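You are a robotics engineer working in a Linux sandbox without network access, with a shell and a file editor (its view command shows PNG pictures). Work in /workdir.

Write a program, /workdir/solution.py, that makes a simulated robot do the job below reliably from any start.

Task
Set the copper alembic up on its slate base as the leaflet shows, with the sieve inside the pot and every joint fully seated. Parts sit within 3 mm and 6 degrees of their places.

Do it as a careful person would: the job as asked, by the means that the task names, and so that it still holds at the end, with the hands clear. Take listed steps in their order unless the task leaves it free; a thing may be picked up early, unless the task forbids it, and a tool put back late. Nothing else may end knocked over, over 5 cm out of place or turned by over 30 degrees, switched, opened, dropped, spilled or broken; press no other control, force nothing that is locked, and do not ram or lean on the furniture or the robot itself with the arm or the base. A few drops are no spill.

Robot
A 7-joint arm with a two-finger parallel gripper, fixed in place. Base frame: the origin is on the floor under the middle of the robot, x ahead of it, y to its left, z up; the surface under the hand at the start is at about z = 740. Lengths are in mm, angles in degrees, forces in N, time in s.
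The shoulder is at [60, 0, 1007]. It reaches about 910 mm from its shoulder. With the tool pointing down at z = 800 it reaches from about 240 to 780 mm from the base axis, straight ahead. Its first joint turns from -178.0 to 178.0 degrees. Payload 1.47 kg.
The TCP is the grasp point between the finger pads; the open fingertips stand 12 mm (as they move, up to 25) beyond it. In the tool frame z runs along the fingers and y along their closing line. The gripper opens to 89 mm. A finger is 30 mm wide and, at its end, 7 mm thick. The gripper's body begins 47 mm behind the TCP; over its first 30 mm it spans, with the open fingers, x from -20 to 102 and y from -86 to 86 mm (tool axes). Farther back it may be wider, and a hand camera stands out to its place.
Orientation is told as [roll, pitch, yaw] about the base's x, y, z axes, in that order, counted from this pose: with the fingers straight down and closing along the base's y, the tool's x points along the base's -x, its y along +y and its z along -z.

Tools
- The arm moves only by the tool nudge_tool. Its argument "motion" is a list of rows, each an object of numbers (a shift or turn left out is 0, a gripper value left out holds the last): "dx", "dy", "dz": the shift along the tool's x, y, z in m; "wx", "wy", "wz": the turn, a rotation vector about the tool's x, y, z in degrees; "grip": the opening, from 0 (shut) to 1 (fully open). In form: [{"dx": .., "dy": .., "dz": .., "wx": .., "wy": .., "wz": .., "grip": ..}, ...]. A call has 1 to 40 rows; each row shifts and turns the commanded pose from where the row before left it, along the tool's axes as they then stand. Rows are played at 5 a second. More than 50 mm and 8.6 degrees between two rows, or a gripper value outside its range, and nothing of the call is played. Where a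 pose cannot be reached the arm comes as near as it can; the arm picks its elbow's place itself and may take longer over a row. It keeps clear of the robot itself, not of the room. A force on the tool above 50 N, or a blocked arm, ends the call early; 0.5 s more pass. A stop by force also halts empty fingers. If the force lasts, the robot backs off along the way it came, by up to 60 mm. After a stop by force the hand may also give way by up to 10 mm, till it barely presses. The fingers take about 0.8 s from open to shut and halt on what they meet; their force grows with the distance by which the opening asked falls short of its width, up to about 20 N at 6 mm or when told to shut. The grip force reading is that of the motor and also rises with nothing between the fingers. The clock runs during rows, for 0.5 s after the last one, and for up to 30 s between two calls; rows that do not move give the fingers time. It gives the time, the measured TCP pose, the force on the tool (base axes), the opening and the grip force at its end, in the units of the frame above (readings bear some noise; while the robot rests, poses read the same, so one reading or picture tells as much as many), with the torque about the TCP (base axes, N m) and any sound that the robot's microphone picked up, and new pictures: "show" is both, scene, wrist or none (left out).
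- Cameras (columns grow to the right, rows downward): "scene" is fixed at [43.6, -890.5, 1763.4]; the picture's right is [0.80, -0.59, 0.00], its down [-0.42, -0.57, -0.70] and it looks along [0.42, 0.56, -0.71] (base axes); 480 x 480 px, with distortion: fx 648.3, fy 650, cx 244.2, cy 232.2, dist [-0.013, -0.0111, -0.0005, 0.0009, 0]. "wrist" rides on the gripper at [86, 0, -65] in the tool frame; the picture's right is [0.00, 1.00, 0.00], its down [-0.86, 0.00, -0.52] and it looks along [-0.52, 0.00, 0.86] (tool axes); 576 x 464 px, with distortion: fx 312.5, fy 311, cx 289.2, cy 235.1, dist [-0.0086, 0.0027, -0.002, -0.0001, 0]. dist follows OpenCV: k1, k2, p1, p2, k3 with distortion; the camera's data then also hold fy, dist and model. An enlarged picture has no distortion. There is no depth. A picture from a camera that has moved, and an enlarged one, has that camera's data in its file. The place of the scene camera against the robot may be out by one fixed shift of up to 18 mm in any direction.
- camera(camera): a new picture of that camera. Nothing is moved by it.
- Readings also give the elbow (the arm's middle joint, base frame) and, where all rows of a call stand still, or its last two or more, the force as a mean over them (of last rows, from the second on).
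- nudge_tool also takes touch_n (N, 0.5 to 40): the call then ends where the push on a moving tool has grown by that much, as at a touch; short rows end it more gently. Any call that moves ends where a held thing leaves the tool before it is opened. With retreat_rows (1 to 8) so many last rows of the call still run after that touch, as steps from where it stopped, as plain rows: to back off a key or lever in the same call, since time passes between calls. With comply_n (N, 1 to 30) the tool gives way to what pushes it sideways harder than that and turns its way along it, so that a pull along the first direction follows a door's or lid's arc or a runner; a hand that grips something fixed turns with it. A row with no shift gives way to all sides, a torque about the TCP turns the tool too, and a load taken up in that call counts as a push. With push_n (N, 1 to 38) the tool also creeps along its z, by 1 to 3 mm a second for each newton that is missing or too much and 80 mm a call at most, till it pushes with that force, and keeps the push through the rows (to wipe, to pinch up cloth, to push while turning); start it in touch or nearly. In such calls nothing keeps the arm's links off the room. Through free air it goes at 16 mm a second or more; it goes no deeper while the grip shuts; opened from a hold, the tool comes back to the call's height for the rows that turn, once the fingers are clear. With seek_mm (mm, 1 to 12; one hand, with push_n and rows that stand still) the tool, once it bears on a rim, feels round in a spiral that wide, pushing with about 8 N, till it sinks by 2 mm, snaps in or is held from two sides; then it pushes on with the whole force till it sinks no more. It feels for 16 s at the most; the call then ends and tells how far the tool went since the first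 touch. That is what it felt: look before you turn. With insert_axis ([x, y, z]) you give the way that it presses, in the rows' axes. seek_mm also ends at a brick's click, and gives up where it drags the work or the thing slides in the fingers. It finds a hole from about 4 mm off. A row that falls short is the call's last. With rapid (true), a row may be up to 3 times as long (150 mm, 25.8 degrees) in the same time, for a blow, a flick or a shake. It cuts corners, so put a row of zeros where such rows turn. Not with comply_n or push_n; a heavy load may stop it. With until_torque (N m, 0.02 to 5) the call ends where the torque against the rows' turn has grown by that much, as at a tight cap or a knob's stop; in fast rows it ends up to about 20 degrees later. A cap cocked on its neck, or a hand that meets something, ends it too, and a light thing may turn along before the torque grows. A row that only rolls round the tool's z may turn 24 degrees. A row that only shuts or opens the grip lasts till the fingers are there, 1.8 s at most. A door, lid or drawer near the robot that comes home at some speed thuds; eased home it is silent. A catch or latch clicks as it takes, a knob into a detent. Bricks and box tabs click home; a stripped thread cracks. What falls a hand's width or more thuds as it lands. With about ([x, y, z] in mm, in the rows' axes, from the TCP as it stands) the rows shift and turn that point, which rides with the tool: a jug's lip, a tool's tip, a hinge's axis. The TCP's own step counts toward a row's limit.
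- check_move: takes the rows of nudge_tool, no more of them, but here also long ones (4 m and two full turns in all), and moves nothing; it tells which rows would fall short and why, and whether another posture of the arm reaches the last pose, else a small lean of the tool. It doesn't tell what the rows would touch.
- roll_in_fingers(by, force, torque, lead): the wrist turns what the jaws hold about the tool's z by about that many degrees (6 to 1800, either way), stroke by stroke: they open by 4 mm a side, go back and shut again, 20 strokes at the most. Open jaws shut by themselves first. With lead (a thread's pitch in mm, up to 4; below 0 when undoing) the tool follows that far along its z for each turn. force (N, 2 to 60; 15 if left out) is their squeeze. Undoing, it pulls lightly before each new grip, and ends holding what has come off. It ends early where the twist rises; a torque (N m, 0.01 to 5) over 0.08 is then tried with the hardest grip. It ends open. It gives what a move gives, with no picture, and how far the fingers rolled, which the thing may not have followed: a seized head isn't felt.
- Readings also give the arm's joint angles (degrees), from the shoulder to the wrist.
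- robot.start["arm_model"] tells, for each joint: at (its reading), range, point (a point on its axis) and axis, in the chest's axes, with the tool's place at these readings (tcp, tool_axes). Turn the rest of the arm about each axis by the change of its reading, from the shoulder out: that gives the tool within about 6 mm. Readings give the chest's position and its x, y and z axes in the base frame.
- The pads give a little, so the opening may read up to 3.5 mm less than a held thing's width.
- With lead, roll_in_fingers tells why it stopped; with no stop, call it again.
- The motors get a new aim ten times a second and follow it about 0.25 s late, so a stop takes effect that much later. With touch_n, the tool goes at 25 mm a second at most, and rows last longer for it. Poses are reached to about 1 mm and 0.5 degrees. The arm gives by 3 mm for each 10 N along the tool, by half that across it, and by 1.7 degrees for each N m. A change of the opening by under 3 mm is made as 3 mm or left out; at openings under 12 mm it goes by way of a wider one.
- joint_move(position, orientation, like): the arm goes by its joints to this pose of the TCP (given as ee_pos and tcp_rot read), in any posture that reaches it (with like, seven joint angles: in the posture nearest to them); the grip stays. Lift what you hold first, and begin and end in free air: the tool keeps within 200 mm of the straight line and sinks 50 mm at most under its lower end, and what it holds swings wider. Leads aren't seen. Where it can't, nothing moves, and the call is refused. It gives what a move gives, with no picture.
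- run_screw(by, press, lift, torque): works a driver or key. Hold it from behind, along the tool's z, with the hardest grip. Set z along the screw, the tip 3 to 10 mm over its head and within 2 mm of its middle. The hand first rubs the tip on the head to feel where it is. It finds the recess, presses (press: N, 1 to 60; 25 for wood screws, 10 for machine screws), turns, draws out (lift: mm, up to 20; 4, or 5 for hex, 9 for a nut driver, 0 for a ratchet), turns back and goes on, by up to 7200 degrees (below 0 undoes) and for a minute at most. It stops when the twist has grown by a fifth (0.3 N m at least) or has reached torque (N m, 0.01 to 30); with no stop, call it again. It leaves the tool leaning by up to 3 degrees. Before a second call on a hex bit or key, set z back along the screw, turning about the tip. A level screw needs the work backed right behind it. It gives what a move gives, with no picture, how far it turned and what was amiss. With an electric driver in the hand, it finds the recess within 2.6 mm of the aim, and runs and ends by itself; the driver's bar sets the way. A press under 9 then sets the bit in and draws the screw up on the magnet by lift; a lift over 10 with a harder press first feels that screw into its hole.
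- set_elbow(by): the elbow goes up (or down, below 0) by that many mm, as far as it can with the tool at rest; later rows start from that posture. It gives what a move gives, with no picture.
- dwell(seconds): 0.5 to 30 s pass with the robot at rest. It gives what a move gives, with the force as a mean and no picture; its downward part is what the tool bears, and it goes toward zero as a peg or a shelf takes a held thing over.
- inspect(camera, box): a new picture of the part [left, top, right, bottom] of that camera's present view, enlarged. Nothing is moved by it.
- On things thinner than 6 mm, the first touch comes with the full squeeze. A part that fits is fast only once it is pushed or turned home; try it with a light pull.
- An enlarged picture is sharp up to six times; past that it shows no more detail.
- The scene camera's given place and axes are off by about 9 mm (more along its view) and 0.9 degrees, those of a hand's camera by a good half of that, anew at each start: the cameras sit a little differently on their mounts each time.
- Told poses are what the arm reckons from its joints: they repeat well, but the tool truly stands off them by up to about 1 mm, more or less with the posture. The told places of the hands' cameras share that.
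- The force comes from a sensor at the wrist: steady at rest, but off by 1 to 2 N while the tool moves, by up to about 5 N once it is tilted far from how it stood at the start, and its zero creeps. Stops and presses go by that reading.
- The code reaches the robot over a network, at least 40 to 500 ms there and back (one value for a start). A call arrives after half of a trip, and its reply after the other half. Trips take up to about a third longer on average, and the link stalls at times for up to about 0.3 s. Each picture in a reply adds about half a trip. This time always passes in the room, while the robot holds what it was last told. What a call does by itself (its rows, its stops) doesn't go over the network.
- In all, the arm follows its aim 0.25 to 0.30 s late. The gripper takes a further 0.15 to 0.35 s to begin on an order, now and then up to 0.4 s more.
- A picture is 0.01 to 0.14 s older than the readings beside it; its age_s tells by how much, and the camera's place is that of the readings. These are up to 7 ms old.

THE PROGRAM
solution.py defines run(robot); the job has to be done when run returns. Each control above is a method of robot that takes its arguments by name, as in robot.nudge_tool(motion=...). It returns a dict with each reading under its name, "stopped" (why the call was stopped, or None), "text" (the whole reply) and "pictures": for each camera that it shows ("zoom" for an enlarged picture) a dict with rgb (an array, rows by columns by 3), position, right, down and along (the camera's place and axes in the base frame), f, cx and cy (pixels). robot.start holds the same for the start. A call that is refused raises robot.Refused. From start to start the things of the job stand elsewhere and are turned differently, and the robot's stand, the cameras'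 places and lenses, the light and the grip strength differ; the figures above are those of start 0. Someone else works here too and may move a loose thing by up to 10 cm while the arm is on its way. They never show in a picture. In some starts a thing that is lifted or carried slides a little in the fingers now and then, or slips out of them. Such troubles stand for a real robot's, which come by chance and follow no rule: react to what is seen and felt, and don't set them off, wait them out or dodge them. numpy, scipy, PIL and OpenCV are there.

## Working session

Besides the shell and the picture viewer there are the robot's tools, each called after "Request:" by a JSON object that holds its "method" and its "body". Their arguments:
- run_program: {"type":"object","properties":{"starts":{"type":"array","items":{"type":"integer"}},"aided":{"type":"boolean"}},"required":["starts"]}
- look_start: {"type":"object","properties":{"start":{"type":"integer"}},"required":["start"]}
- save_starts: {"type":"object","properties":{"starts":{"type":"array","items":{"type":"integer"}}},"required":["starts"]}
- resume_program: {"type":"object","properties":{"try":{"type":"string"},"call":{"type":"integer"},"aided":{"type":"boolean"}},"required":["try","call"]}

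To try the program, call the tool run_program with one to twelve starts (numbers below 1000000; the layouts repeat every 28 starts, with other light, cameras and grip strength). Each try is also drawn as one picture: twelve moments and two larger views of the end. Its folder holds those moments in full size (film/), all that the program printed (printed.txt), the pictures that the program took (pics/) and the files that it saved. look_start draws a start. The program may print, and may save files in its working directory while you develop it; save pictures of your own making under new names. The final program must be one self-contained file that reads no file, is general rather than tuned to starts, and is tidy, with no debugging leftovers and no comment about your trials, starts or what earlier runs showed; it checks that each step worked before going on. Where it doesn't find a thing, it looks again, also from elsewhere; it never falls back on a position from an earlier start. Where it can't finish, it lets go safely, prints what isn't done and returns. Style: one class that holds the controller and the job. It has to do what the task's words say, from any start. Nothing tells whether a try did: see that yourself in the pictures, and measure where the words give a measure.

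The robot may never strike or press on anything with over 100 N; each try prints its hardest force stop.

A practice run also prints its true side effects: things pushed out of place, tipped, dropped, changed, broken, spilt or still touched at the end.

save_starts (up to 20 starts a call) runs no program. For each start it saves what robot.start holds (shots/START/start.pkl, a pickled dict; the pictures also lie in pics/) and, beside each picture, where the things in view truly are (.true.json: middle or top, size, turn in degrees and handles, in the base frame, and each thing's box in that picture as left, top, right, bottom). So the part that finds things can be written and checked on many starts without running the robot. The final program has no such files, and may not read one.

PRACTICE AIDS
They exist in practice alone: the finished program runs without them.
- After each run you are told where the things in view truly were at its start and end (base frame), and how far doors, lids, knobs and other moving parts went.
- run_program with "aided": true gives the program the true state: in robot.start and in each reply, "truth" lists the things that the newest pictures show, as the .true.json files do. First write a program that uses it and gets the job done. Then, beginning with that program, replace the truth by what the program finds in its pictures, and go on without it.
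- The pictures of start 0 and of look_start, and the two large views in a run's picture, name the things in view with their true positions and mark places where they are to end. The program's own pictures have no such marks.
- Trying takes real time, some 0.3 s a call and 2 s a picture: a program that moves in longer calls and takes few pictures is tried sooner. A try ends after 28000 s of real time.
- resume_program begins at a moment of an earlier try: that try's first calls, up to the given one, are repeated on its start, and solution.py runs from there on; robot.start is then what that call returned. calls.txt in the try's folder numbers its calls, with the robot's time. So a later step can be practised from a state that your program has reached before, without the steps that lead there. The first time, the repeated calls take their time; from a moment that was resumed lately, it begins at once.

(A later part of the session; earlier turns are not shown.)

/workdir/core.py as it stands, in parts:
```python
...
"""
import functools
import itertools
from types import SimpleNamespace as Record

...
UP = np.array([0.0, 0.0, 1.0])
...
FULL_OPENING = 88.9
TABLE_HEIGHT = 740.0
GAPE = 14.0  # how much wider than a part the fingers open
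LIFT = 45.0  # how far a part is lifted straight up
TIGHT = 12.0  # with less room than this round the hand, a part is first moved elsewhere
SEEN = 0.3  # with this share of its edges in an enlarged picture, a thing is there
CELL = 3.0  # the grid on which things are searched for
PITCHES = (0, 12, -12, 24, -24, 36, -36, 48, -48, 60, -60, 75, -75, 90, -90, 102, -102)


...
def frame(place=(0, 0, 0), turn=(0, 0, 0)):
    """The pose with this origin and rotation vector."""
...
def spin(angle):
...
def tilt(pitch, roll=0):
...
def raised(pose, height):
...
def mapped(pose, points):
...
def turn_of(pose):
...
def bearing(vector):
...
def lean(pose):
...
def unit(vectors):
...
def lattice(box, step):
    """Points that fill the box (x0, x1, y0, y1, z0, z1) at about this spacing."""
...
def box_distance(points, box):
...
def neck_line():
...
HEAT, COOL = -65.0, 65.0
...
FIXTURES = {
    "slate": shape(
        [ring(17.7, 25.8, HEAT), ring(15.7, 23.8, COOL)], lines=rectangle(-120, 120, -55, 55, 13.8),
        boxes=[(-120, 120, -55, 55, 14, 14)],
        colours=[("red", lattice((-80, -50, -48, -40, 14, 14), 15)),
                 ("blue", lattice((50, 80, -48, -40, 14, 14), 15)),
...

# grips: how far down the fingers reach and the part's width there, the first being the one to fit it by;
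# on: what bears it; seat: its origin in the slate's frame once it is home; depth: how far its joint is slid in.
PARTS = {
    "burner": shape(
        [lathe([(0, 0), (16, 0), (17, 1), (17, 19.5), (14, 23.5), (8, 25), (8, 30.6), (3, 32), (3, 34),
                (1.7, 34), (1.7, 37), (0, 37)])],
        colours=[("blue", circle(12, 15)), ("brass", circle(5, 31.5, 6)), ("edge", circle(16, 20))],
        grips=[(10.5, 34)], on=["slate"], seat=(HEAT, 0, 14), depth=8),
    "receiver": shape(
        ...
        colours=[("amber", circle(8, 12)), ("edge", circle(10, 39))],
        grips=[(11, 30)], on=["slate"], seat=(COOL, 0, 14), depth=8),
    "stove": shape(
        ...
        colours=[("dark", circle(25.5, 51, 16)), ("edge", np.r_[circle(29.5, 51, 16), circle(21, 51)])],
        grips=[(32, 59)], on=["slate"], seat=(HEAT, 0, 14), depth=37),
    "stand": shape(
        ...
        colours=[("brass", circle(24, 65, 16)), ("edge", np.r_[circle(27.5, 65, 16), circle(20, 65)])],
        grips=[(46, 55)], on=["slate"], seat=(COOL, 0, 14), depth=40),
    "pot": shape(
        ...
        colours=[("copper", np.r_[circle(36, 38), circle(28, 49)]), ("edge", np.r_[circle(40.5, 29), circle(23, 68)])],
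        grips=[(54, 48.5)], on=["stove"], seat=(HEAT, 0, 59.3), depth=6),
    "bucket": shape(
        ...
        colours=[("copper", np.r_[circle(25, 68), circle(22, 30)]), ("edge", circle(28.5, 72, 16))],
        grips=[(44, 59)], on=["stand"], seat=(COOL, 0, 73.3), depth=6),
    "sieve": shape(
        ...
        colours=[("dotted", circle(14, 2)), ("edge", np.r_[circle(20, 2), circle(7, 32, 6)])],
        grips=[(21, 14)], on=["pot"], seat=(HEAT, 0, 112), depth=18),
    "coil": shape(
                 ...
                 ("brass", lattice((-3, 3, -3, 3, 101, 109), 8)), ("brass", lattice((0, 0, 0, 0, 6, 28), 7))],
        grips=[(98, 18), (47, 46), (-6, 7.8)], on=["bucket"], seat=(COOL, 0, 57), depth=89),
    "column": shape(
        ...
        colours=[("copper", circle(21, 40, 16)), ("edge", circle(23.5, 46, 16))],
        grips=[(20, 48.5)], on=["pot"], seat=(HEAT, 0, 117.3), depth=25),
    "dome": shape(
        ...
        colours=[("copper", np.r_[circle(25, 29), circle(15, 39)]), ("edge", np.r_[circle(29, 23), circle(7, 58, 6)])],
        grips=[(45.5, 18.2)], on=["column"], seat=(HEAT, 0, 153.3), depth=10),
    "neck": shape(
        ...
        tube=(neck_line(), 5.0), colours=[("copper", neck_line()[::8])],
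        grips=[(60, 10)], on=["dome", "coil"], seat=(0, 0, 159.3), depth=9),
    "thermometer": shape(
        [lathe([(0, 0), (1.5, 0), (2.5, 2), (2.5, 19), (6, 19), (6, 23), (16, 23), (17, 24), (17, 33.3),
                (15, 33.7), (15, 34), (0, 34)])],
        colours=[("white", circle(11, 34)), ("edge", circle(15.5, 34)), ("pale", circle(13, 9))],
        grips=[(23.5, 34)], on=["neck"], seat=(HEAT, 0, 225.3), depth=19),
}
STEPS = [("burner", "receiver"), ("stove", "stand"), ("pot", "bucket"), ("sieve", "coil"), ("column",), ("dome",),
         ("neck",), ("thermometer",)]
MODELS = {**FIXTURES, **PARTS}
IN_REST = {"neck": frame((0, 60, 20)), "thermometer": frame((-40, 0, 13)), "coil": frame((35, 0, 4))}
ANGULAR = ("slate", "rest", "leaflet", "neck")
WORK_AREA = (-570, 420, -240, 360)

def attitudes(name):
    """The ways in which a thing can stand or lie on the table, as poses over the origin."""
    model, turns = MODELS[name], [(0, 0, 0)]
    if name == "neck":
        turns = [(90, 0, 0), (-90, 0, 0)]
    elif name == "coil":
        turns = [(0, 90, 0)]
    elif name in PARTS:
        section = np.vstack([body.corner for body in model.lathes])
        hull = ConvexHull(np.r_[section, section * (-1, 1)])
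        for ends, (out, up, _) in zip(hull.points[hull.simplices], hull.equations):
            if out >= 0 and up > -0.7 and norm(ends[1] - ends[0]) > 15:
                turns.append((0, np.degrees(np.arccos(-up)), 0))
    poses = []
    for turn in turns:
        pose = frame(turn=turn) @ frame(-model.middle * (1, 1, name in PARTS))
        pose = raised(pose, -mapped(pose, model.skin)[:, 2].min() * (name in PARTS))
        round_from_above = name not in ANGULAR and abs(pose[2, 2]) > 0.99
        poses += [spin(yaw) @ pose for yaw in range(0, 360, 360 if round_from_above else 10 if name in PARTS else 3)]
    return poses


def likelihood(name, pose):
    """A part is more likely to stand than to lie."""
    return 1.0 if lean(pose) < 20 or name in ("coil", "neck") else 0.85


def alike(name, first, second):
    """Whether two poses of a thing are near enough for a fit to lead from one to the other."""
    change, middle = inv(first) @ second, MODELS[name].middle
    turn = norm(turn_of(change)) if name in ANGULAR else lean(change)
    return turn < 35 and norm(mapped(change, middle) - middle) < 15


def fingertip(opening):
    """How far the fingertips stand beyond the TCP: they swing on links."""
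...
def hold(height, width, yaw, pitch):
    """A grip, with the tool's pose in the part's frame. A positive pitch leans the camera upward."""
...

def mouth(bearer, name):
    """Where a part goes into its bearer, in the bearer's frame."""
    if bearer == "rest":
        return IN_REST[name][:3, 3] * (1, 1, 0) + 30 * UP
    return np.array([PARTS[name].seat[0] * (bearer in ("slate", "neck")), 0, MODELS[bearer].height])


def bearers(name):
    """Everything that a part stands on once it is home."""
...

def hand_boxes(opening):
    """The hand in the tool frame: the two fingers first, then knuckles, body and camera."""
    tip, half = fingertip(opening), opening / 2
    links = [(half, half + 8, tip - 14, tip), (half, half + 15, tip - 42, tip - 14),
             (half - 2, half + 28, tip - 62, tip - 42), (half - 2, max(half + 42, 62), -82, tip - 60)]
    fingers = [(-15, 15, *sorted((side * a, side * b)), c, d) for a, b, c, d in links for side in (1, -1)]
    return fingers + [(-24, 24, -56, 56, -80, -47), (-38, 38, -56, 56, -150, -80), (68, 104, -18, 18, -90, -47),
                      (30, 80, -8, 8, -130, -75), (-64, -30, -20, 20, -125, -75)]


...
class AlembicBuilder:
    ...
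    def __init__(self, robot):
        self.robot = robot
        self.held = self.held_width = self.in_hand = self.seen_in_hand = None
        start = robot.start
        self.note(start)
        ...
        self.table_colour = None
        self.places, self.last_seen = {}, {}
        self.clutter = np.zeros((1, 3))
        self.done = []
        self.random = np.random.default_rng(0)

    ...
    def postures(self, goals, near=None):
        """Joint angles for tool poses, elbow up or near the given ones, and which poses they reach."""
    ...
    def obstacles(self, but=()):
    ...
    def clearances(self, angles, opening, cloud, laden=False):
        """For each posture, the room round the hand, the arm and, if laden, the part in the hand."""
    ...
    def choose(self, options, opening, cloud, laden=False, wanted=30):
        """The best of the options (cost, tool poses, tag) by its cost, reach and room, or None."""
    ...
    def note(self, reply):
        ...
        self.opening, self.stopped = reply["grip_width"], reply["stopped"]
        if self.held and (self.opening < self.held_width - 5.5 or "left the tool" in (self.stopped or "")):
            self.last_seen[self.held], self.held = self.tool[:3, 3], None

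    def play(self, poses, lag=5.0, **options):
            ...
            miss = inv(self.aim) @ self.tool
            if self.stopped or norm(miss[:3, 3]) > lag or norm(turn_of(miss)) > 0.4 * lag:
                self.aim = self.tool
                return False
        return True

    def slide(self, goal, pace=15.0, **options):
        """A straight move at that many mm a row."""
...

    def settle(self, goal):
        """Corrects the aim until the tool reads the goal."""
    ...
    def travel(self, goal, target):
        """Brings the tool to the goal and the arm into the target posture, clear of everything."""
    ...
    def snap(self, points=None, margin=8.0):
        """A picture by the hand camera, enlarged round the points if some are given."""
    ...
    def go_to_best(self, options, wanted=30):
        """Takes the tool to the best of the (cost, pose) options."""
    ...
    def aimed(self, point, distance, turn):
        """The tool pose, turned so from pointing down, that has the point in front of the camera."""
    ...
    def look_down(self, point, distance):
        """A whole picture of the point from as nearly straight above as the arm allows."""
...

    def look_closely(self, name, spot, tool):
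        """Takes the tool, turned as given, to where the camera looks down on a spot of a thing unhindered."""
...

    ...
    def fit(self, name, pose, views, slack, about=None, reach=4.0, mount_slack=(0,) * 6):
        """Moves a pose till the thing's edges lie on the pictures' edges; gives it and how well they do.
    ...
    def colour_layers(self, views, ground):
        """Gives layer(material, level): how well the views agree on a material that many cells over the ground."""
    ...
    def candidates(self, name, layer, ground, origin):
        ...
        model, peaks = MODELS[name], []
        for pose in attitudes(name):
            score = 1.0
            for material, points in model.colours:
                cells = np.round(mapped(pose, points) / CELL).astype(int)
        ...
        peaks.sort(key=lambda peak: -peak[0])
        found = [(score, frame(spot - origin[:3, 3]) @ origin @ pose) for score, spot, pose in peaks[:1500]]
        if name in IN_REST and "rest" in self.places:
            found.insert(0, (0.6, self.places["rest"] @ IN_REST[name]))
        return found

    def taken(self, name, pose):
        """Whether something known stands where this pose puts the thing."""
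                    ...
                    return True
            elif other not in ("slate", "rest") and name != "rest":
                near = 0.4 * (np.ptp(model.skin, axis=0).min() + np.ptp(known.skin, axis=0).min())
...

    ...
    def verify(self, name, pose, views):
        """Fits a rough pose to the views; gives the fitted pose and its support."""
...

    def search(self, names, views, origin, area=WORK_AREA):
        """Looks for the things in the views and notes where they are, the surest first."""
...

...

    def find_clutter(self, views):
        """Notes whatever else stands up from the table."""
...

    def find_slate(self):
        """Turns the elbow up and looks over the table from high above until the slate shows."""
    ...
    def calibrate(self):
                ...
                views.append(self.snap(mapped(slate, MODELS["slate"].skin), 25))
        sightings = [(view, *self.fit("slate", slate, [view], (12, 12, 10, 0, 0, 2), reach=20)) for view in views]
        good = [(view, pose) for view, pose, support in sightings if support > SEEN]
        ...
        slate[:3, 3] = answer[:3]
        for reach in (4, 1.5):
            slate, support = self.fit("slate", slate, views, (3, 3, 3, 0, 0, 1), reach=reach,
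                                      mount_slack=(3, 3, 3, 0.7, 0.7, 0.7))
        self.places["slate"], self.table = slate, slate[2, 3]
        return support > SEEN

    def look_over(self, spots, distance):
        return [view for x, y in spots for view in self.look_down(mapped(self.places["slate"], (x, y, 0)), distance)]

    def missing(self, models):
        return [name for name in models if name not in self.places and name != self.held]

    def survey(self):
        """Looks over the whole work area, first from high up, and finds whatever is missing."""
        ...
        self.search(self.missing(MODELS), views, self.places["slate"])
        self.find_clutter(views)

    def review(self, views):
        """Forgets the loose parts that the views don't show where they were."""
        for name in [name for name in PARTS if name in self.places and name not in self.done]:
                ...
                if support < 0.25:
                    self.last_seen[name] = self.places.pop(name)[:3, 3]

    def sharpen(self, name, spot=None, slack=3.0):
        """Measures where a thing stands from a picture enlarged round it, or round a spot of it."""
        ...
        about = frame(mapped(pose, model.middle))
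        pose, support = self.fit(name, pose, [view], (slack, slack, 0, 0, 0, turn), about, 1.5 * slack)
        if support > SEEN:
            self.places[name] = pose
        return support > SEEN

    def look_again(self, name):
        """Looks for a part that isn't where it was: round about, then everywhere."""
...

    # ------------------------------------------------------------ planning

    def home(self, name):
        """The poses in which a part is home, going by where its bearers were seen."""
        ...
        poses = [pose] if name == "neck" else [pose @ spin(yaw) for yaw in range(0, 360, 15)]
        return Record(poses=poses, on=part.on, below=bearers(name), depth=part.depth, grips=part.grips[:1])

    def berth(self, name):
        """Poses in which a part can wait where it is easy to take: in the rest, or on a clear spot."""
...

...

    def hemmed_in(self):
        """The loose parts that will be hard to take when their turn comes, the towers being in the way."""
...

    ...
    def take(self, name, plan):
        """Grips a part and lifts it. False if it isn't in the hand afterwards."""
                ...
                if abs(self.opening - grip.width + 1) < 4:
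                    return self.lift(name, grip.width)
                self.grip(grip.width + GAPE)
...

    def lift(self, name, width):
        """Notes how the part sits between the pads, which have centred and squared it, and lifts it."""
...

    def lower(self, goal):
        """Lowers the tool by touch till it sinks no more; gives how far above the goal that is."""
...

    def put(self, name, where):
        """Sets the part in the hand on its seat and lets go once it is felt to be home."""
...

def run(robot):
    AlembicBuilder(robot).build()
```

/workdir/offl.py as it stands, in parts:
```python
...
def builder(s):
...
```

```bash
cd /workdir && python3 - <<'E'
s=open('core.py').read()
def rep(a,b,n=1):
    global s
    assert s.count(a)>=1,a
    assert n==0 or s.count(a)==n,(a,s.count(a))
    s=s.replace(a,b)
def between(a,b,new):
    global s
    i=s.index(a); j=s.index(b,i); s=s[:i]+new+s[j:]

rep('''import functools
import itertools
''','''import collections
import functools
import itertools
''')
rep('''CELL = 3.0  # the grid on which things are searched for
''','''CELL = 3.0  # the grid on which things are searched for
TRIES = 5  # how often a part is tried
''')
rep('''(6, 23), (16, 23), (17, 24), (17, 33.3),
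                (15, 33.7), (15, 34), (0, 34)])],''','''(6, 23), (17, 23), (17, 33), (16, 34),
                (15, 34), (14.9, 34.06), (14.8, 34), (0, 34)])],''')
rep('''# grips: how far down the fingers reach and the part's width there, the first being the one to fit it by;
# on: what bears it; seat: its origin in the slate's frame once it is home; depth: how far its joint is slid in.
''','''# grips: how far down the fingers reach and the part's width there, the first being the one to fit it by;
# on: what bears it; seat: its origin in the slate's frame once it is home; depth: how far it is lowered into
# or over what is there already; joint: how much too high it stands if it rests on the rim of its bearer.
''')
for a,j in (("seat=(HEAT, 0, 14), depth=8)",6),("seat=(COOL, 0, 14), depth=8)",6),("depth=37)",6),("depth=40)",6),
            ("59.3), depth=6)",6),("73.3), depth=6)",6),("depth=18)",10),("depth=89)",10),("depth=25)",10),("depth=10)",10),("depth=9)",10),("depth=19)",10)):
    rep(a,a[:-1]+f", joint={j})")
between('def attitudes(name):','def likelihood','''def attitudes(name):
    """The ways in which a thing can stand or lie on the table, as poses over the origin."""
    model, turns = MODELS[name], [(0, 0, 0)]
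    if name in FIXTURES:
        return [frame(-model.middle * (1, 1, 0))]
    if name == "neck":
        turns = [(90, 0, 0), (-90, 0, 0)]
    elif name == "coil":
        turns = [(0, 90, 0)]
    else:
        section = np.vstack([body.corner for body in model.lathes])
        hull = ConvexHull(np.r_[section, section * (-1, 1)])
        for ends, (out, up, _) in zip(hull.points[hull.simplices], hull.equations):
            if out >= 0 and up > -0.7 and norm(ends[1] - ends[0]) > 15:
                turns.append((0, np.degrees(np.arccos(-up)), 0))
    poses = [frame(turn=turn) @ frame(-model.middle) for turn in turns]
    return [raised(pose, -mapped(pose, model.skin)[:, 2].min()) for pose in poses]


def headings(name, pose):
    """The turns about the vertical that make a thing look different."""
    if name not in ANGULAR and abs(pose[2, 2]) > 0.99:
        return [0]
    return range(0, 360, 10 if name in PARTS else 3)


def middle_of(name, pose):
    return mapped(pose, MODELS[name].middle)


def skin_of(name, pose):
    return mapped(pose, MODELS[name].skin)


''')
between('def mouth(bearer, name):','def mouth','''def foot_hold(part, yaw, pitch):
    """A grip on the foot of a part that stands on its head."""
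    foot = part.skin[part.skin[:, 2] < part.height / 2]
    grip = hold(part.height / 2, 2 * norm(foot[:, :2], axis=1).max(), yaw, pitch)
    grip.tool = frame(UP * part.height, (0, 180, 0)) @ grip.tool
    return grip


''')
rep('''        self.places, self.last_seen = {}, {}
''','''        self.places, self.last_seen = {}, {}
        self.surveys = 0
''')
rep('''        if self.held and (self.opening < self.held_width - 5.5 or "left the tool" in (self.stopped or "")):
            self.last_seen[self.held], self.held = self.tool[:3, 3], None
''','''        if self.held and self.opening < 2.5:
            self.last_seen[self.held], self.held = self.tool[:3, 3], None
''')
rep('''            if self.stopped or norm(miss[:3, 3]) > lag or norm(turn_of(miss)) > 0.4 * lag:
                self.aim = self.tool
                return False
''','''            if self.stopped or norm(miss[:3, 3]) > lag or norm(turn_of(miss)) > 0.4 * lag:
                self.aim = self.tool
                self.feel_load()
                return False
''')
rep('''    def slide(self, goal, pace''','''    def feel_load(self):
        """Gives fingers that are closing further the time to show whether they still hold their part."""
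        if self.held and (self.opening < self.held_width - 3.5 or "left the tool" in (self.stopped or "")):
            stopped = self.stopped
            self.note(self.robot.dwell(seconds=1.5))
            self.stopped = stopped

    def slide(self, goal, pace''')
rep('''    def look_closely(self, name, spot, tool):''','''    def look_from_sides(self, points):
        """Two pictures enlarged round the points, from opposite sides."""
        middle, views = (points.min(0) + points.max(0)) / 2, []
        for side in (90, 270):
            options = [(0.3 * abs(more) + 0.4 * pitch + 0.1 * distance,
                        self.aimed(middle, distance, spin(bearing(middle) + side + more) @ tilt(pitch)))
                       for more, pitch, distance in itertools.product(range(-75, 76, 25), (-5, 10, 26), (260, 360))]
            if self.go_to_best(options, wanted=45):
                views.append(self.snap(points, 12))
        return views

    def look_closely(self, name, spot, tool):''')
rep('''        for pose in attitudes(name):
            score = 1.0
''','''        for pose in (spin(yaw) @ pose for pose in attitudes(name) for yaw in headings(name, pose)):
            score = 1.0
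''')
rep('''        found = [(score, frame(spot - origin[:3, 3]) @ origin @ pose) for score, spot, pose in peaks[:1500]]
        if name in IN_REST and "rest" in self.places:
            found.insert(0, (0.6, self.places["rest"] @ IN_REST[name]))
        return found
''','''        found = [(score, frame(spot - origin[:3, 3]) @ origin @ pose) for score, spot, pose in peaks[:3000]]
        if name in IN_REST and "rest" in self.places:
            found.insert(0, (0.6, self.places["rest"] @ IN_REST[name]))
        if name in self.last_seen and set(bearers(name)) <= {"slate", *self.done}:
            found.insert(0, (0.6, self.home(name).poses[0]))
        return found
''')
rep('''            elif other not in ("slate", "rest") and name != "rest":''','''            elif other not in ("slate", "rest", *self.done) and name != "rest":''')
between('    def search(self, names','    def find_clutter','''    def examine(self, name, pose, views):
        """Fits a pose to enlarged views, letting the part be tilted or propped up if that fits clearly better."""
        pose, support = self.verify(name, pose, views)
        for slack in (4, 10):
            roll = slack * (name in ("coil", "neck"))
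            other, gain = self.fit(name, pose, views, (3, 3, slack / 2, slack, slack, roll),
                                   pose @ frame(MODELS[name].middle), slack)
            if gain > support + 0.08:
                pose, support = other, gain
        return pose, support

    def try_out(self, name, queue, trials, views):
        """Fits the next candidates of a thing for as long as one of them might beat its best trial."""
        own = [trial for trial in trials if trial.name == name]
        while queue and all(trial.merit < 0.62 * queue[0][0] for trial in own):
            colour, rough = queue.pop(0)
            rivals = [trial for trial in own if (lean(trial.rough) < 20) == (lean(rough) < 20)]
            if (len(rivals) < 8 and not any(alike(name, rough, trial.rough) for trial in rivals)
                    and not self.taken(name, rough)):
                pose, support = self.verify(name, rough, views)
                own.append(Record(name=name, rough=rough, pose=pose, colour=colour, merit=colour * support,
                                  doubtful=name in self.last_seen or name in PARTS and colour * support < 0.24))
                trials.append(own[-1])

    def settle_doubt(self, best, trials, candidates):
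        """Takes a close look at the spot of a trial and judges everything that might lie there by it."""
        spot = middle_of(best.name, best.pose)
        near = [trial for trial in trials if norm(middle_of(trial.name, trial.pose) - spot) < 30]
        for colour, rough in candidates:
            if len(near) < 12 and norm(middle_of(best.name, rough) - spot) < 20 and not any(
                    trial.name == best.name and alike(best.name, rough, trial.rough) for trial in near):
                near.append(Record(name=best.name, rough=rough, pose=rough, colour=colour))
                trials.append(near[-1])
        views = self.look_from_sides(skin_of(best.name, best.pose))
        for trial in near:
            trial.pose, support = self.examine(trial.name, trial.pose, views)
            trial.merit, trial.doubtful = trial.colour ** 0.5 * support * (support > SEEN), False

    def search(self, names, views, origin, area=WORK_AREA):
        """Looks for the things in the views and notes where they are, the surest first."""
        ground = self.ground(origin, area)
        layer = self.colour_layers(views, ground)
        candidates = {name: self.candidates(name, layer, ground, origin) for name in names}
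        waiting = {name: list(queue) for name, queue in candidates.items()}
        trials = []
        while waiting:
            trials = [trial for trial in trials if trial.name in waiting and not self.taken(trial.name, trial.pose)]
            for name, queue in waiting.items():
                self.try_out(name, queue, trials, views)
            best = max(trials, key=lambda trial: trial.merit, default=None)
            if best is None or best.merit < 0.1:
                return
            if best.doubtful:
                self.settle_doubt(best, trials, candidates[best.name])
            else:
                self.places[best.name] = best.pose
                self.found(best, trials)
                del waiting[best.name]

    def found(self, best, trials):
        pass

''')
rep('''        sightings = [(view, *self.fit''','''        views += self.look_over([(-190, 0), (190, 0)], 370)
        sightings = [(view, *self.fit''')
rep('''        for reach in (4, 1.5):
            slate, support = self.fit("slate", slate, views, (3, 3, 3, 0, 0, 1), reach=reach,
                                      mount_slack=(3, 3, 3, 0.7, 0.7, 0.7))
''','''        level = abs(slate[2, 3] - TABLE_HEIGHT) < 5
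        if level:
            slate[2, 3] = TABLE_HEIGHT
        for reach in (6, 3, 1.5):
            slate, support = self.fit("slate", slate, views, (3, 3, 0 if level else 3, 0, 0, 1), reach=reach,
                                      mount_slack=(3, 3, 3, 0.7, 0.7, 0.7))
''')
rep('''    def look_over(self, spots, distance):
        return [view for x, y in spots for view in self.look_down(mapped(self.places["slate"], (x, y, 0)), distance)]
''','''    def look_over(self, spots, distance):
        """Whole pictures from above these spots of the slate's frame, each survey shifting them a little."""
        shift = np.array([[0, 0], [-60, 25], [45, -30]])[self.surveys % 3]
        spots = mapped(self.places["slate"], np.c_[spots + shift, np.zeros(len(spots))])
        return [view for spot in spots for view in self.look_down(spot, distance)]
''')
rep('''        self.find_clutter(views)

''','''        self.find_clutter(views)
        self.surveys += 1

''')
rep('''        pose, support = self.fit(name, pose, [view], (slack, slack, 0, 0, 0, turn), about, 1.5 * slack)
        if support > SEEN:
            self.places[name] = pose
        return support > SEEN
''','''        seen, support = self.fit(name, pose, [view], (slack, slack, 0, 0, 0, turn), about, 1.5 * slack)
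        if support < (0.22 if norm((seen - pose)[:3, 3]) < 2.5 else SEEN):
            return False
        self.places[name] = seen
        return True

    def is_home(self, name):
        """Whether two close looks show a part upright on its seat."""
        seat = self.places[name]
        pose, support = self.examine(name, seat, self.look_from_sides(skin_of(name, seat)))
        return support > 0.25 and norm(middle_of(name, pose) - middle_of(name, seat)) < 4 and lean(pose) < 6

    def check_towers(self):
        """Sees that each tower's top is in place; where it isn't, counts it as undone and looks at the next."""
        for side in (HEAT, COOL):
            for name in [name for name in reversed(self.done) if PARTS[name].seat[0] in (side, 0)]:
                if self.is_home(name):
                    break
                self.done.remove(name)
                self.forget(name)

    def forget(self, name):
        self.last_seen[name] = middle_of(name, self.places.pop(name))
''')
rep('''                    self.last_seen[name] = self.places.pop(name)[:3, 3]

''','''                    self.forget(name)

''')
between('    def look_again(self, name):','    # ------------------------------------------------------------ planning','''    def look_again(self):
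        """Looks for the parts that aren't where they were: round about, then everywhere."""
        for name in self.missing(self.last_seen):
            if name not in self.places:
                x, y, _ = mapped(inv(self.places["slate"]), self.last_seen[name])
                views = self.look_over(np.array([(70, -50), (70, 40), (-70, 40), (-70, -50)]) + (x, y), 310)
                self.review(views)
                self.search(self.missing(PARTS), views, self.places["slate"], (x - 240, x + 240, y - 240, y + 240))
        if self.missing(PARTS):
            self.survey()

''')
rep('''depth=part.depth, grips=part.grips[:1])''','''depth=part.depth, joint=part.joint,
                      grips=part.grips[:1])''')
between('    def berth(self, name):','    def hemmed_in','''    def clear_spot(self, name):
        """A spot on the table with room round it, within easy reach."""
        spots = mapped(self.places["slate"], lattice((-360, 240, -120, -20, 0, 0), 20))
        room = cKDTree(self.obstacles(but=[name])[:, :2]).query(spots[:, :2])[0]
        return spots[np.argmax(np.minimum(room, 130) - 0.2 * np.abs(norm(spots[:, :2], axis=1) - 500))]

    def berths(self, name):
        """The ways in which a part can wait where it is easy to take, the best first."""
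        part, rolls = PARTS[name], [spin(yaw) for yaw in range(0, 360, 15)]
        if name in ("neck", "thermometer") and "rest" in self.places:
            seat = self.places["rest"] @ IN_REST[name]
            yield Record(poses=[seat] if name == "neck" else [seat @ roll for roll in rolls],
                         on=["rest"] * (name != "neck"), below=["rest"], depth=20, joint=10, grips=part.grips)
        if name != "neck":
            spot = frame(self.clear_spot(name)) @ spin(bearing(-self.places["slate"][:3, 1]))
            for attitude in attitudes(name):
                if lean(attitude) < 140:
                    yield Record(poses=[spot @ attitude @ roll for roll in rolls], on=[], below=[], depth=10,
                                 joint=10, grips=part.grips)

    def holds(self, name, grips, pitch):
        """The grips with this pitch that suit the way in which a part stands or lies."""
        pose = self.places[name]
        yaws = np.arange(0, 360, 15)
        if name == "neck":
            yaws = (0, 180)
        elif 20 < lean(pose) < 160:
            yaws = bearing(pose[2, :3]) + np.array([0, -18, 18, 180, 162, 198])
        if lean(pose) > 160:
            return [foot_hold(PARTS[name], yaw, pitch) for yaw in yaws]
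        return [hold(*grips, yaw, pitch) for yaw in yaws]

    def plan_taking(self, name, grips):
        """Poses above, at and after the best of the grips, or None."""
        pose, rise, beneath = self.places[name], LIFT, []
        if norm(self.home(name).poses[0][:3, 3] - pose[:3, 3]) < 15:
            rise, beneath = LIFT + PARTS[name].depth, bearers(name)
        options = []
        for grip in grips:
            grasp = pose @ grip.tool
            if lean(grasp) > 118:
                back = 55 + max(skin_of(name, pose)[:, 2].max() - grasp[2, 3], 0)
                blind = name == "neck" and grip.tool[0, 0] > 0
                options.append((0.3 * (180 - lean(grasp)) + 30 * abs(grasp[2, 1]) + 25 * blind,
                                [grasp @ frame((0, 0, -back)), grasp, raised(grasp, rise)], grip))
        return self.choose(self.over_table(options, grips[0].width), grips[0].width + GAPE,
                           self.obstacles(but=[name, *beneath]))

    def plan_setting(self, name, target, in_hand, width):
        """Poses above, at and after the target, or None."""
        goals = [seat @ inv(in_hand) for seat in target.poses]
        options = [(0, [raised(goal, target.depth + HOVER), goal, raised(goal, 60)], index)
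                   for index, goal in enumerate(goals)]
        return self.choose(self.over_table(options, width), width + GAPE, self.obstacles(but=[name, *target.below]))

    def over_table(self, options, width):
        """The options whose second pose keeps the fingertips off the table."""
        tips = np.vstack([lattice(box, 1e3) for box in hand_boxes(width + GAPE)[:2] + hand_boxes(width)[:2]])
        return [option for option in options if mapped(option[1][1], tips)[:, 2].min() > self.table + 4]

    def plan(self, name, target):
        """The way to take a part that also lets it be set on the target, or None."""
        slant = lean(self.places[name])
        slant = 180 - slant if slant > 160 else slant
        best = None
        for pitch in sorted(PITCHES, key=lambda pitch: abs(abs(pitch) - slant)):
            for grips in target.grips:
                extra = 10 * (pitch > 70)
                if best and best.cost < extra + 0.3 * abs(abs(pitch) - slant):
                    continue
                taking = self.plan_taking(name, self.holds(name, grips, pitch))
                setting = taking and self.plan_setting(name, target, inv(taking.tag.tool), taking.tag.width)
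                if setting:
                    taking.cost += extra + setting.cost
                    best = taking if best is None or taking.cost < best.cost else best
        return best

''')
rep('''LIFT = 45.0  # how far a part is lifted straight up
''','''LIFT = 45.0  # how far a part is lifted straight up
HOVER = 18.0  # how far over its bearer a part is held before it is lowered by touch
''')
rep("hand_boxes(opening):\n    \"\"\"The hand in the tool frame: the two fingers first, then knuckles, body and camera.\"\"\"\n","hand_boxes(opening):\n    \"\"\"The hand in the tool frame: the two fingers first, then knuckles, body and camera.\"\"\"\n    opening = min(opening, FULL_OPENING)\n")
rep('''return self.lift(name, grip.width)''','''return self.lift(name, grip.width, (plan.poses[2] - plan.poses[1])[2, 3])''')
between('    def lift(self, name, width):','    def lower(self','''    def lift(self, name, width, rise):
        """Notes how the part sits between the pads, which have centred and squared it, and lifts it."""
        pose = inv(self.tool) @ self.places.pop(name)
        normal = pose[:3, 1] * np.sign(pose[1, 1]) if name == "neck" else unit((0, 1, 0) - pose[1, 2] * pose[:3, 2])
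        pose = frame(turn=np.degrees(np.cross(normal, (0, 1, 0)))) @ pose
        pose[1, 3] = 0
        self.held, self.held_width, self.in_hand, self.seen_in_hand = name, width, pose, pose
        view = self.snap(skin_of(name, self.tool @ pose))
        self.seen_in_hand = self.fit_in_hand(view, (1, 0.5, 1, 0.4, 1, 0.4))[0]
        self.slide(raised(self.aim, rise), pace=6)
        return self.held is not None

    def fit_in_hand(self, view, slack):
        """How the part is seen to sit in the hand; slack is told about the pads, with z as near down as may be."""
        down = np.degrees(np.arctan2(-self.tool[2, 0], -self.tool[2, 2]))
        pads = self.tool @ frame((0, 0, fingertip(self.held_width) - 8), (0, down, 0))
        pose, support = self.fit(self.held, self.tool @ self.seen_in_hand, [view], slack, pads, 2.5 * max(slack[:3]))
        return inv(self.tool) @ pose, support

    def follow_slide(self):
        """Takes into account how far the part has slid in the fingers, if it clearly has."""
        seen = self.seen_in_hand
        view = self.snap(skin_of(self.held, self.tool @ seen), 12)
        best = self.support(self.held, self.tool @ seen, [view])
        for down, aside, gain in ((1.5, 0, 0.05), (4, 0, 0.05), (9, 0, 0.05), (2, 2, 0.12), (8, 8, 0.12)):
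            pose, support = self.fit_in_hand(view, (aside, 0, down, 0, 1.5 * aside, 0))
            if support > best + gain:
                seen, best = pose, support
        self.in_hand, self.seen_in_hand = seen @ inv(self.seen_in_hand) @ self.in_hand, seen

''')
between('    def put(self, name, where):','def run(robot)','''    def sight_bearers(self, name, target, tool):
        """Measures what a part is to be set on, part in hand. False if that isn't where it was."""
        for below in target.on:
            spot = mapped(self.places[below], mouth(below, name))
            if self.look_closely(below, spot, tool) and self.held and not self.sharpen(below, spot, 2):
                return False
        return self.held is not None

    def insert(self, seat, target, angles):
        """Lowers the part in the hand onto the seat. True if it is felt to be home, else it is drawn out again."""
        if not self.travel(raised(seat @ inv(self.in_hand), target.depth + HOVER), angles) or not self.held:
            return False
        self.follow_slide()
        goal = seat @ inv(self.in_hand)
        if self.slide(raised(goal, target.depth + 5), pace=3, touch_n=5):
            self.settle(raised(goal, target.depth + 5))
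            if -5 < self.lower(goal) < target.joint / 2 and self.held:
                return True
        self.slide(raised(self.aim, goal[2, 3] + target.depth + HOVER + 5 - self.aim[2, 3]), pace=4)
        return False

    def put(self, name, where):
        """Sets the part in the hand on its seat and lets go once it is felt to be home."""
        for offset in ((0, 0), (0, 0), (1.7, 0), (-1.7, 0), (0, 1.7), (0, -1.7)):
            if not self.held:
                break
            self.follow_slide()
            target = where()
            plan = self.plan_setting(name, target, self.in_hand, self.held_width)
            if plan is None or not (any(offset) or self.sight_bearers(name, target, plan.poses[1])):
                break
            seat = frame((*offset, 0)) @ where().poses[plan.tag]
            if self.insert(seat, target, plan.angles[0]):
                return self.let_go(name, seat)
        return False

    def let_go(self, name, seat):
        """Opens the fingers, draws the hand off and sees that the part stays on its seat."""
        self.places[name], self.held = seat, None
        self.grip(self.held_width + GAPE)
        self.slide(raised(self.aim, 60), pace=8)
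        self.grip(FULL_OPENING)
        if self.sharpen(name, slack=2) and norm((self.places[name] - seat)[:3, 3]) < 3:
            return True
        self.places[name] = seat
        return lean(seat) < 20 and self.is_home(name)

    def set_down(self):
        """Gets rid of the part in the hand: on a berth, or else by touch on a clear spot of the table."""
        name = self.held
        for target in self.berths(name):
            self.put(name, lambda: target)
        if self.held:
            spot = frame(self.clear_spot(name) + 120 * UP)
            relative = frame(-middle_of(name, self.tool @ self.in_hand)) @ self.tool
            self.go_to_best([(0.1 * abs(yaw), spot @ spin(yaw) @ relative) for yaw in range(-180, 180, 30)])
            self.slide(raised(self.aim, self.table - self.aim[2, 3]), pace=4, touch_n=4)
            self.last_seen[name], self.held = self.tool[:3, 3], None

    def set_aside(self, name, room=0):
        """Moves a part to where it is easy to take, if there is more room for that than given."""
        for target in self.berths(name):
            plan = self.plan(name, target)
            if plan and plan.room > room + 3:
                moved = self.take(name, plan) and self.put(name, lambda: target)
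                if not moved:
                    self.recover(name)
                return True
        return False

    def make_room(self, name):
        """Moves a loose part that stands close to this one out of the way."""
        def distance(other):
            return norm(middle_of(other, self.places[other]) - middle_of(name, self.places[name]))

        others = [other for other in self.places if other in PARTS and other not in (name, "neck", *self.done)]
        return any(self.set_aside(other) for other in sorted(others, key=distance) if distance(other) < 130)

    def recover(self, name):
        """After a mishap with a part: frees the hand and finds out anew how things stand."""
        if self.held:
            self.set_down()
        self.grip(FULL_OPENING)
        self.slide(raised(self.aim, np.clip(self.table + 330 - self.aim[2, 3], 0, 80)), pace=6, touch_n=8)
        if name in self.places:
            self.forget(name)
        else:
            self.check_towers()
        self.look_again()

    # ------------------------------------------------------------ the steps

    def due(self):
        """The parts that the first unfinished step of the leaflet still lacks."""
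        lacking = [[name for name in step if name not in self.done] for step in STEPS]
        return next(filter(None, lacking), [])

    def install(self, name):
        """Does the next thing that brings a part nearer to being home."""
        if name not in self.places:
            self.look_again()
            return
        plan = self.plan(name, self.home(name))
        if (plan is None or plan.room < TIGHT) and name != "neck" and self.set_aside(name, plan.room if plan else 0):
            return
        if plan is None:
            if not self.make_room(name):
                self.recover(name)
        elif self.take(name, plan) and self.put(name, lambda: self.home(name)):
            self.done.append(name)
        else:
            self.recover(name)

    def difficulty(self, name):
        plan = name in self.places and self.plan(name, self.home(name))
        return plan.cost if plan else np.inf

    def assemble(self):
        if not self.find_slate():
            return
        self.survey()
        for name, room in self.hemmed_in():
            if name in self.places:
                self.set_aside(name, room)
        tries = collections.Counter()
        while names := [name for name in self.due() if tries[name] < TRIES]:
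            name = min(names, key=self.difficulty)
            tries[name] += 1
            self.install(name)
            if not self.due():
                self.check_towers()

    def build(self):
        self.assemble()
        missing = [name for name in PARTS if name not in self.done]
        print("Not set up: " + ", ".join(missing) if missing else "The alembic is set up.")


''')
open('core.py','w').write(s)
E
python3 -c "import core"; cat offl.py
```

```text
import json,pickle,numpy as np,time,sys
import core
from core import *
NAMES={'spirit burner':'burner','glass receiver':'receiver','black stove':'stove','brass stand':'stand','copper pot':'pot','plant sieve':'sieve','copper column':'column','onion dome':'dome','cooling bucket':'bucket','cooling coil':'coil','swan neck':'neck','dial thermometer':'thermometer','slate alembic base':'slate','alembic leaflet':'leaflet'}
COIL_LYING=frame((0,0,23),(0,90,0))@frame((0,0,-56)); NECK_IN_REST=IN_REST['neck']
class Fake:
    class Refused(Exception): pass
    def __init__(s,st): s.start=st
def truth(s):
    T={}
    for c in ('scene','wrist'):
        for t in json.load(open(f'shots/{s}/pics/000_{c}.true.json'))['things']: T[t['name']]=t
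    return T
def pose_of(n,t):
    c=np.array(t['centre'],float)
    if n=='leaflet': return frame((c[0],c[1],740))@spin(t['yaw'])@frame((0,-98,0))
    if n=='coil' and t['tilt']>45: return frame((c[0],c[1],740))@spin(t['yaw']-90)@COIL_LYING
    return frame((c[0],c[1],t['foot_top_z'][0]))@spin(t['yaw'])
def world(s):
    T=truth(s%28 if s>39 else s); P={NAMES[k]:pose_of(NAMES[k],t) for k,t in T.items() if k in NAMES}
    P['slate']=P['neck']@frame((-250,-55,-21)); P['rest']=P['neck']@inv(NECK_IN_REST)
    P.setdefault('leaflet',P['slate']@frame((-20,195,0)))
    cl=[np.array(t['centre'])*[1,1,0]+[0,0,740]+np.vstack([circle(t['size'][0]/2,z) for z in (10,40,t['size'][2])]) for k,t in T.items() if 'bottle' in k]
    return P,np.vstack(cl+[np.zeros((1,3))])
def builder(s):
    b=AlembicBuilder(Fake(pickle.load(open(f'shots/{s}/start.pkl','rb')))); b.places,b.clutter=world(s); return b
if __name__=='__main__':
  for s in map(int,sys.argv[1:]):
    b=builder(s); out=f'{s:2d} '; t=time.time()
    d=lambda p:'NONE' if p is None else f"w{p.tag.width} lean{180-lean(p.poses[1]):.0f} r{p.room:.0f} c{p.cost:.0f}"
    def aside(n,room):
        global out
        tg=b.berth(n); p=b.plan(n,tg); out+=f'|aside {n} r{room:.0f} {d(p)} '
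        if p and p.room>room+3: b.places[n]=tg.poses[0]; out+='moved '
    for n,room in b.hemmed_in(): aside(n,room)
    for step in STEPS:
      for n in sorted(step,key=b.difficulty):
        p=b.plan(n,b.home(n))
        if p is None or p.room<TIGHT: aside(n,p.room if p else 0); p=b.plan(n,b.home(n))
        if p is None or p.room<20 or p.cost>30 or n=='coil': out+=f'|{n} {d(p)} '
        b.places[n]=b.home(n).poses[0]; b.done.append(n)
    print(out,f'{time.time()-t:.0f}s',flush=True)
```

```bash
cd /workdir && cat > ed.py <<'E'
class Ed:
    def __init__(s,f='core.py'): s.f=f; s.s=open(f).read()
    def rep(s,a,b,n=1):
        assert s.s.count(a)>=1,a
        assert n==0 or s.s.count(a)==n,(a,s.s.count(a))
        s.s=s.s.replace(a,b)
    def between(s,a,b,new):
        assert s.s.count(a)==1,(a,s.s.count(a))
        i=s.s.index(a); j=s.s.index(b,i+1); s.s=s.s[:i]+new+s.s[j:]
    def save(s): open(s.f,'w').write(s.s)
E
python3 - <<'E'
from ed import Ed
e=Ed(); rep,between=e.rep,e.between
rep("TRIES = 5 ","TRIES = 6 ")
between('    def taken(self, name, pose):','    def showing','''    def near_seat(self, name, pose):
        return name in PARTS and norm(mapped(self.places["slate"], PARTS[name].seat) - pose[:3, 3]) < 15

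    def taken(self, name, pose):
        """Whether something known stands where this pose puts the thing."""
        if name == "rest" or self.near_seat(name, pose):
            return False
        model = MODELS[name]
        for other, place in self.places.items():
            middle, known = mapped(inv(place) @ pose, model.middle), MODELS[other]
            if other == "leaflet":
                if box_distance(middle, known.bounds) < 0:
                    return True
            elif other not in ("slate", "rest"):
                near = 0.4 * (np.ptp(model.skin, axis=0).min() + np.ptp(known.skin, axis=0).min())
                if norm(middle - known.middle) < near or norm(known.skin - middle, axis=1).min() < 6:
                    return True
        return False

''')
between('    def try_out(self','    def settle_doubt','''    def try_out(self, name, queue, trials, views):
        """Fits the next candidates of a queue for as long as one of them might beat the thing's best trial."""
        own = [trial for trial in trials if trial.name == name]
        while (queue and sum(trial.queue is queue for trial in own) < 8
               and all(trial.merit < 0.62 * queue[0][0] for trial in own)):
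            colour, rough = queue.pop(0)
            if not any(alike(name, rough, trial.rough) for trial in own) and not self.taken(name, rough):
                pose, support = self.verify(name, rough, views)
                doubtful = name in self.last_seen or colour * support < 0.24 and name not in LARGE
                own.append(Record(name=name, queue=queue, rough=rough, pose=pose, colour=colour,
                                  merit=colour * support, doubtful=doubtful))
                trials.append(own[-1])

''')
rep("near.append(Record(name=best.name, rough=rough,","near.append(Record(name=best.name, queue=None, rough=rough,")
rep('''        waiting = {name: list(queue) for name, queue in candidates.items()}
''','''        waiting = {name: [[(colour, pose) for colour, pose in found if (lean(pose) < 20) == upright]
                          for upright in (True, False)] for name, found in candidates.items()}
''')
rep('''            for name, queue in waiting.items():
                self.try_out(name, queue, trials, views)
''','''            for name, queues in waiting.items():
                for queue in queues:
                    self.try_out(name, queue, trials, views)
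''')
rep('''ANGULAR = ("slate", "rest", "leaflet", "neck")
''','''LARGE = ("slate", "rest", "leaflet")
ANGULAR = (*LARGE, "neck")
''')
rep('''        if norm(self.home(name).poses[0][:3, 3] - pose[:3, 3]) < 15:
''','''        if self.near_seat(name, pose):
''')
between('def mouth(bearer, name):','def mouth(bearer' if 0 else '    """Where a part goes','''def side_holds():
    """Grips from either side across the top of the swan neck's bend."""
    line = neck_line()
    top = frame(line[np.argmax(line[:, 2])] - 0.8 * UP)
    return [Record(tool=top @ tilt(0, roll) @ spin(yaw) @ frame((0, 0, 3.8 - fingertip(11.7))), width=11.7)
            for roll in (90, -90) for yaw in (0, 180)]


def drawn_off(tool):
    """Where the hand goes from a part that it has let go: up, unless a finger is under the part."""
    return tool @ frame((0, 0, -60)) if abs(tool[2, 1]) > 0.5 else raised(tool, 60)


def mouth(bearer, name):
''')
rep("goal, raised(goal, 60)], index)","goal, drawn_off(goal)], index)")
rep("self.slide(raised(self.aim, 60), pace=8)","self.slide(drawn_off(self.aim), pace=8)")
between('''        yaws = np.arange(0, 360, 15)
        if name == "neck":''','''    def plan_taking''','''        yaws = np.arange(0, 360, 15)
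        if name == "neck":
            return side_holds() if lean(pose) > 60 else [hold(*grips, yaw, pitch) for yaw in (0, 180)]
        if lean(pose) > 160:
            return [foot_hold(PARTS[name], yaw, pitch) for yaw in yaws]
        if lean(pose) > 20:
            yaws = bearing(pose[2, :3]) + np.array([0, -18, 18, 180, 162, 198])
        return [hold(*grips, yaw, pitch) for yaw in yaws]

''')
rep('''return self.lift(name, grip.width, (plan''','''return self.lift(name, grip, (plan''')
between('    def lift(self, name, width, rise):','        view = self.snap(skin_of(name, self.tool @ pose))','''    def lift(self, name, grip, rise):
        """Notes how the part sits between the pads, which have centred and squared it, and lifts it."""
        pose = inv(self.tool) @ self.places.pop(name)
        pose = frame(turn=np.degrees(np.cross((pose @ grip.tool)[:3, 1], (0, 1, 0)))) @ pose
        pose[1, 3] -= (pose @ grip.tool)[1, 3]
        self.held, self.held_width, self.in_hand, self.seen_in_hand = name, grip.width, pose, pose
''')
rep('''            self.last_seen[name], self.held = self.tool[:3, 3], None

    def set_aside''','''            self.last_seen[name], self.held = self.tool[:3, 3], None
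            self.grip(self.held_width + GAPE)

    def set_aside''')
between('''        self.grip(FULL_OPENING)
        self.slide(raised(self.aim, np.clip''','''    # ------------------------------------------------------------ the steps''','''        self.slide(raised(self.aim, np.clip(self.table + 330 - self.aim[2, 3], 0, 80)), pace=6, touch_n=8)
        self.grip(FULL_OPENING)
        if name in self.places:
            self.forget(name)
        self.check_towers()
        self.look_again()

''')
rep('''        self.assemble()
        missing''','''        try:
            self.assemble()
        except self.robot.Refused as refusal:
            print(f"The robot refused a move: {refusal}")
            if self.held:
                self.set_down()
            self.slide(raised(self.tool, 80), pace=6, touch_n=8)
        missing''')
e.save()
E
cat > t27.py <<'E'
# offline: can fallen parts be planned?
from offl import *
import collections
def one(s):
    rng=np.random.default_rng(s); b=builder(s); R=[]
    if 'thermometer' not in b.places: return R
    for n in itertools.chain(*STEPS):
        if n not in b.places: continue
        A=[a for a in attitudes(n) if lean(a)>20]
        for a in A:
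            for _ in range(200):
                p=b.places['slate']@frame((rng.uniform(-300,300),rng.uniform(-150,130),0))@spin(rng.uniform(0,360))@a
                if cKDTree(b.obstacles(but=[n])[:,:2]).query(skin_of(n,p)[:,:2])[0].min()>8: break
            keep=dict(b.places); b.places[n]=p; k=0; ok=False
            while k<3:
                pl=b.plan(n,b.home(n))
                if pl and pl.room>=TIGHT: ok=True; break
                mv=None
                if n!='neck':
                  for tg in b.berths(n):
                    q=b.plan(n,tg)
                    if q and q.room>(pl.room if pl else 0)+3: mv=tg; break
                if mv is None: ok=pl is not None; break
                b.places[n]=mv.poses[0]; k+=1
            R.append((n,round(lean(a)),int(np.sign(a[2,1].round(2))),ok,k)); b.places=keep
        b.places[n]=b.home(n).poses[0]; b.done.append(n)
    return R
if __name__=='__main__':
    import multiprocessing as mp
    S=collections.defaultdict(str)
    for R in mp.Pool(2).imap(one,range(0,28,3)):
        for n,l,sg,ok,k in R: S[n,l,sg]+=str(k) if ok else 'X'
    for k,v in S.items(): print(k,v)
E
time OMP_NUM_THREADS=1 timeout 570 python3 t27.py
```

```text
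('burner', 90, 0) XXXXXXXXXX
('receiver', 180, 0) XXXXXXXXXX
('receiver', 90, 0) XXXXXXXXXX
('receiver', 104, 0) XXXXXXXXXX
('stove', 90, 0) 0000110110
('stove', 180, 0) 1XXXXX111X
('stand', 90, 0) 1100100000
('stand', 180, 0) 1X11XX111X
('pot', 180, 0) 1111111111
('pot', 116, 0) X0X0000X00
('bucket', 180, 0) 1111111111
('bucket', 90, 0) 0000000000
('sieve', 115, 0) XXXXXXXXXX
('coil', 90, 0) 1000010000
('column', 90, 0) 0000000000
('column', 180, 0) 1111111111
('dome', 180, 0) XXXXXXXXXX
('dome', 122, 0) XXXXXXXXXX
('dome', 64, 0) 0000000000
('neck', 90, 1) XXXXXXXXXX
('neck', 90, -1) 0XXXXXXXXX
('thermometer', 56, 0) 0000000000
('thermometer', 180, 0) XXXXXXXXXX
real	6m21.035s
user	11m45.144s
sys	0m0.458s
```

```bash
cd /workdir && python3 - <<'E'
from ed import Ed
e=Ed(); rep,between=e.rep,e.between
between('''        if lean(pose) > 20:
            yaws = bearing(pose[2, :3])''','''    def plan_taking''','''        if lean(pose) > 20:
            yaws = bearing(pose[2, :3]) + np.array([0, -18, 18, 180, 162, 198])
        holds = [hold(*grips, yaw, pitch) for yaw in yaws]
        for grip in holds:
            shallower = self.table + 4.5 - mapped(pose @ grip.tool, fingertips(grip.width))[:, 2].min()
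            grip.tool = inv(pose) @ raised(pose @ grip.tool, np.clip(shallower, 0, 8))
        return holds

''')
rep('''        tips = np.vstack([lattice(box, 1e3) for box in hand_boxes(width + GAPE)[:2] + hand_boxes(width)[:2]])
        return [option for option in options if mapped(option[1][1], tips)''','''        return [option for option in options if mapped(option[1][1], fingertips(width))''')
rep('''

# ---------------------------------------------------------------- pictures''','''

@functools.cache
def fingertips(width):
    """The corners of the fingers' ends, shut on that width and opened from it."""
    return np.vstack([lattice(box, 1e3) for box in hand_boxes(width + GAPE)[:2] + hand_boxes(width)[:2]])


# ---------------------------------------------------------------- pictures''')
e.save()
E
cat > t28.py <<'E'
from offl import *
for s in range(0,28,3):
    b=builder(s); out=f'{s} r{norm(b.places["slate"][:2,3]):.0f} '
    for n in itertools.chain(*STEPS[:6]): b.places[n]=b.home(n).poses[0]; b.done.append(n)
    seat=b.home('neck').poses[0]
    for g in side_holds():
        goal=seat@g.tool; P=[raised(goal,27),goal,drawn_off(goal)]
        a,ok=b.postures(P); 
        out+=f' |{ok.astype(int)} {np.round(a[1]).astype(int) if ok[1] else ""} {b.clearances(a,25,b.obstacles(but=["neck",*bearers("neck")])).min():.0f}' 
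    print(out)
E
OMP_NUM_THREADS=1 python3 t28.py; sed -i 's/for n in itertools.chain(\*STEPS):/for n in STEPS[0]:/' t27.py; OMP_NUM_THREADS=1 python3 t27.py
```

```text
0 r639  |[0 0 0]  40 |[0 0 0]  45 |[0 0 0]  48 |[1 1 1] [-28   3   1 145 149  61 106] 63
3 r562  |[0 0 0]  44 |[0 0 0]  7 |[0 0 0]  56 |[0 0 0]  23
6 r577  |[0 0 0]  37 |[0 0 0]  44 |[0 0 0]  59 |[0 0 1]  63
9 r510  |[0 0 0]  37 |[0 0 0]  10 |[0 0 0]  44 |[0 0 0]  51
12 r560  |[0 0 0]  45 |[0 0 0]  12 |[0 0 0]  54 |[0 0 0]  10
15 r560  |[0 0 0]  45 |[0 0 0]  13 |[0 0 0]  54 |[0 0 0]  10
18 r611  |[0 0 0]  46 |[0 0 0]  -23 |[0 0 0]  84 |[0 0 0]  44
21 r567  |[0 0 0]  38 |[0 0 0]  36 |[0 0 0]  14 |[0 0 0]  54
24 r617  |[0 0 0]  51 |[0 0 0]  40 |[0 0 0]  17 |[0 0 0]  74
27 r577  |[0 0 0]  40 |[0 0 0]  44 |[0 0 0]  59 |[0 0 1]  63
('burner', 90, 0) 1X1XX11000
('receiver', 180, 0) 111XX1X12X
('receiver', 90, 0) 1011X1011X
('receiver', 104, 0) 11X1X11011
```

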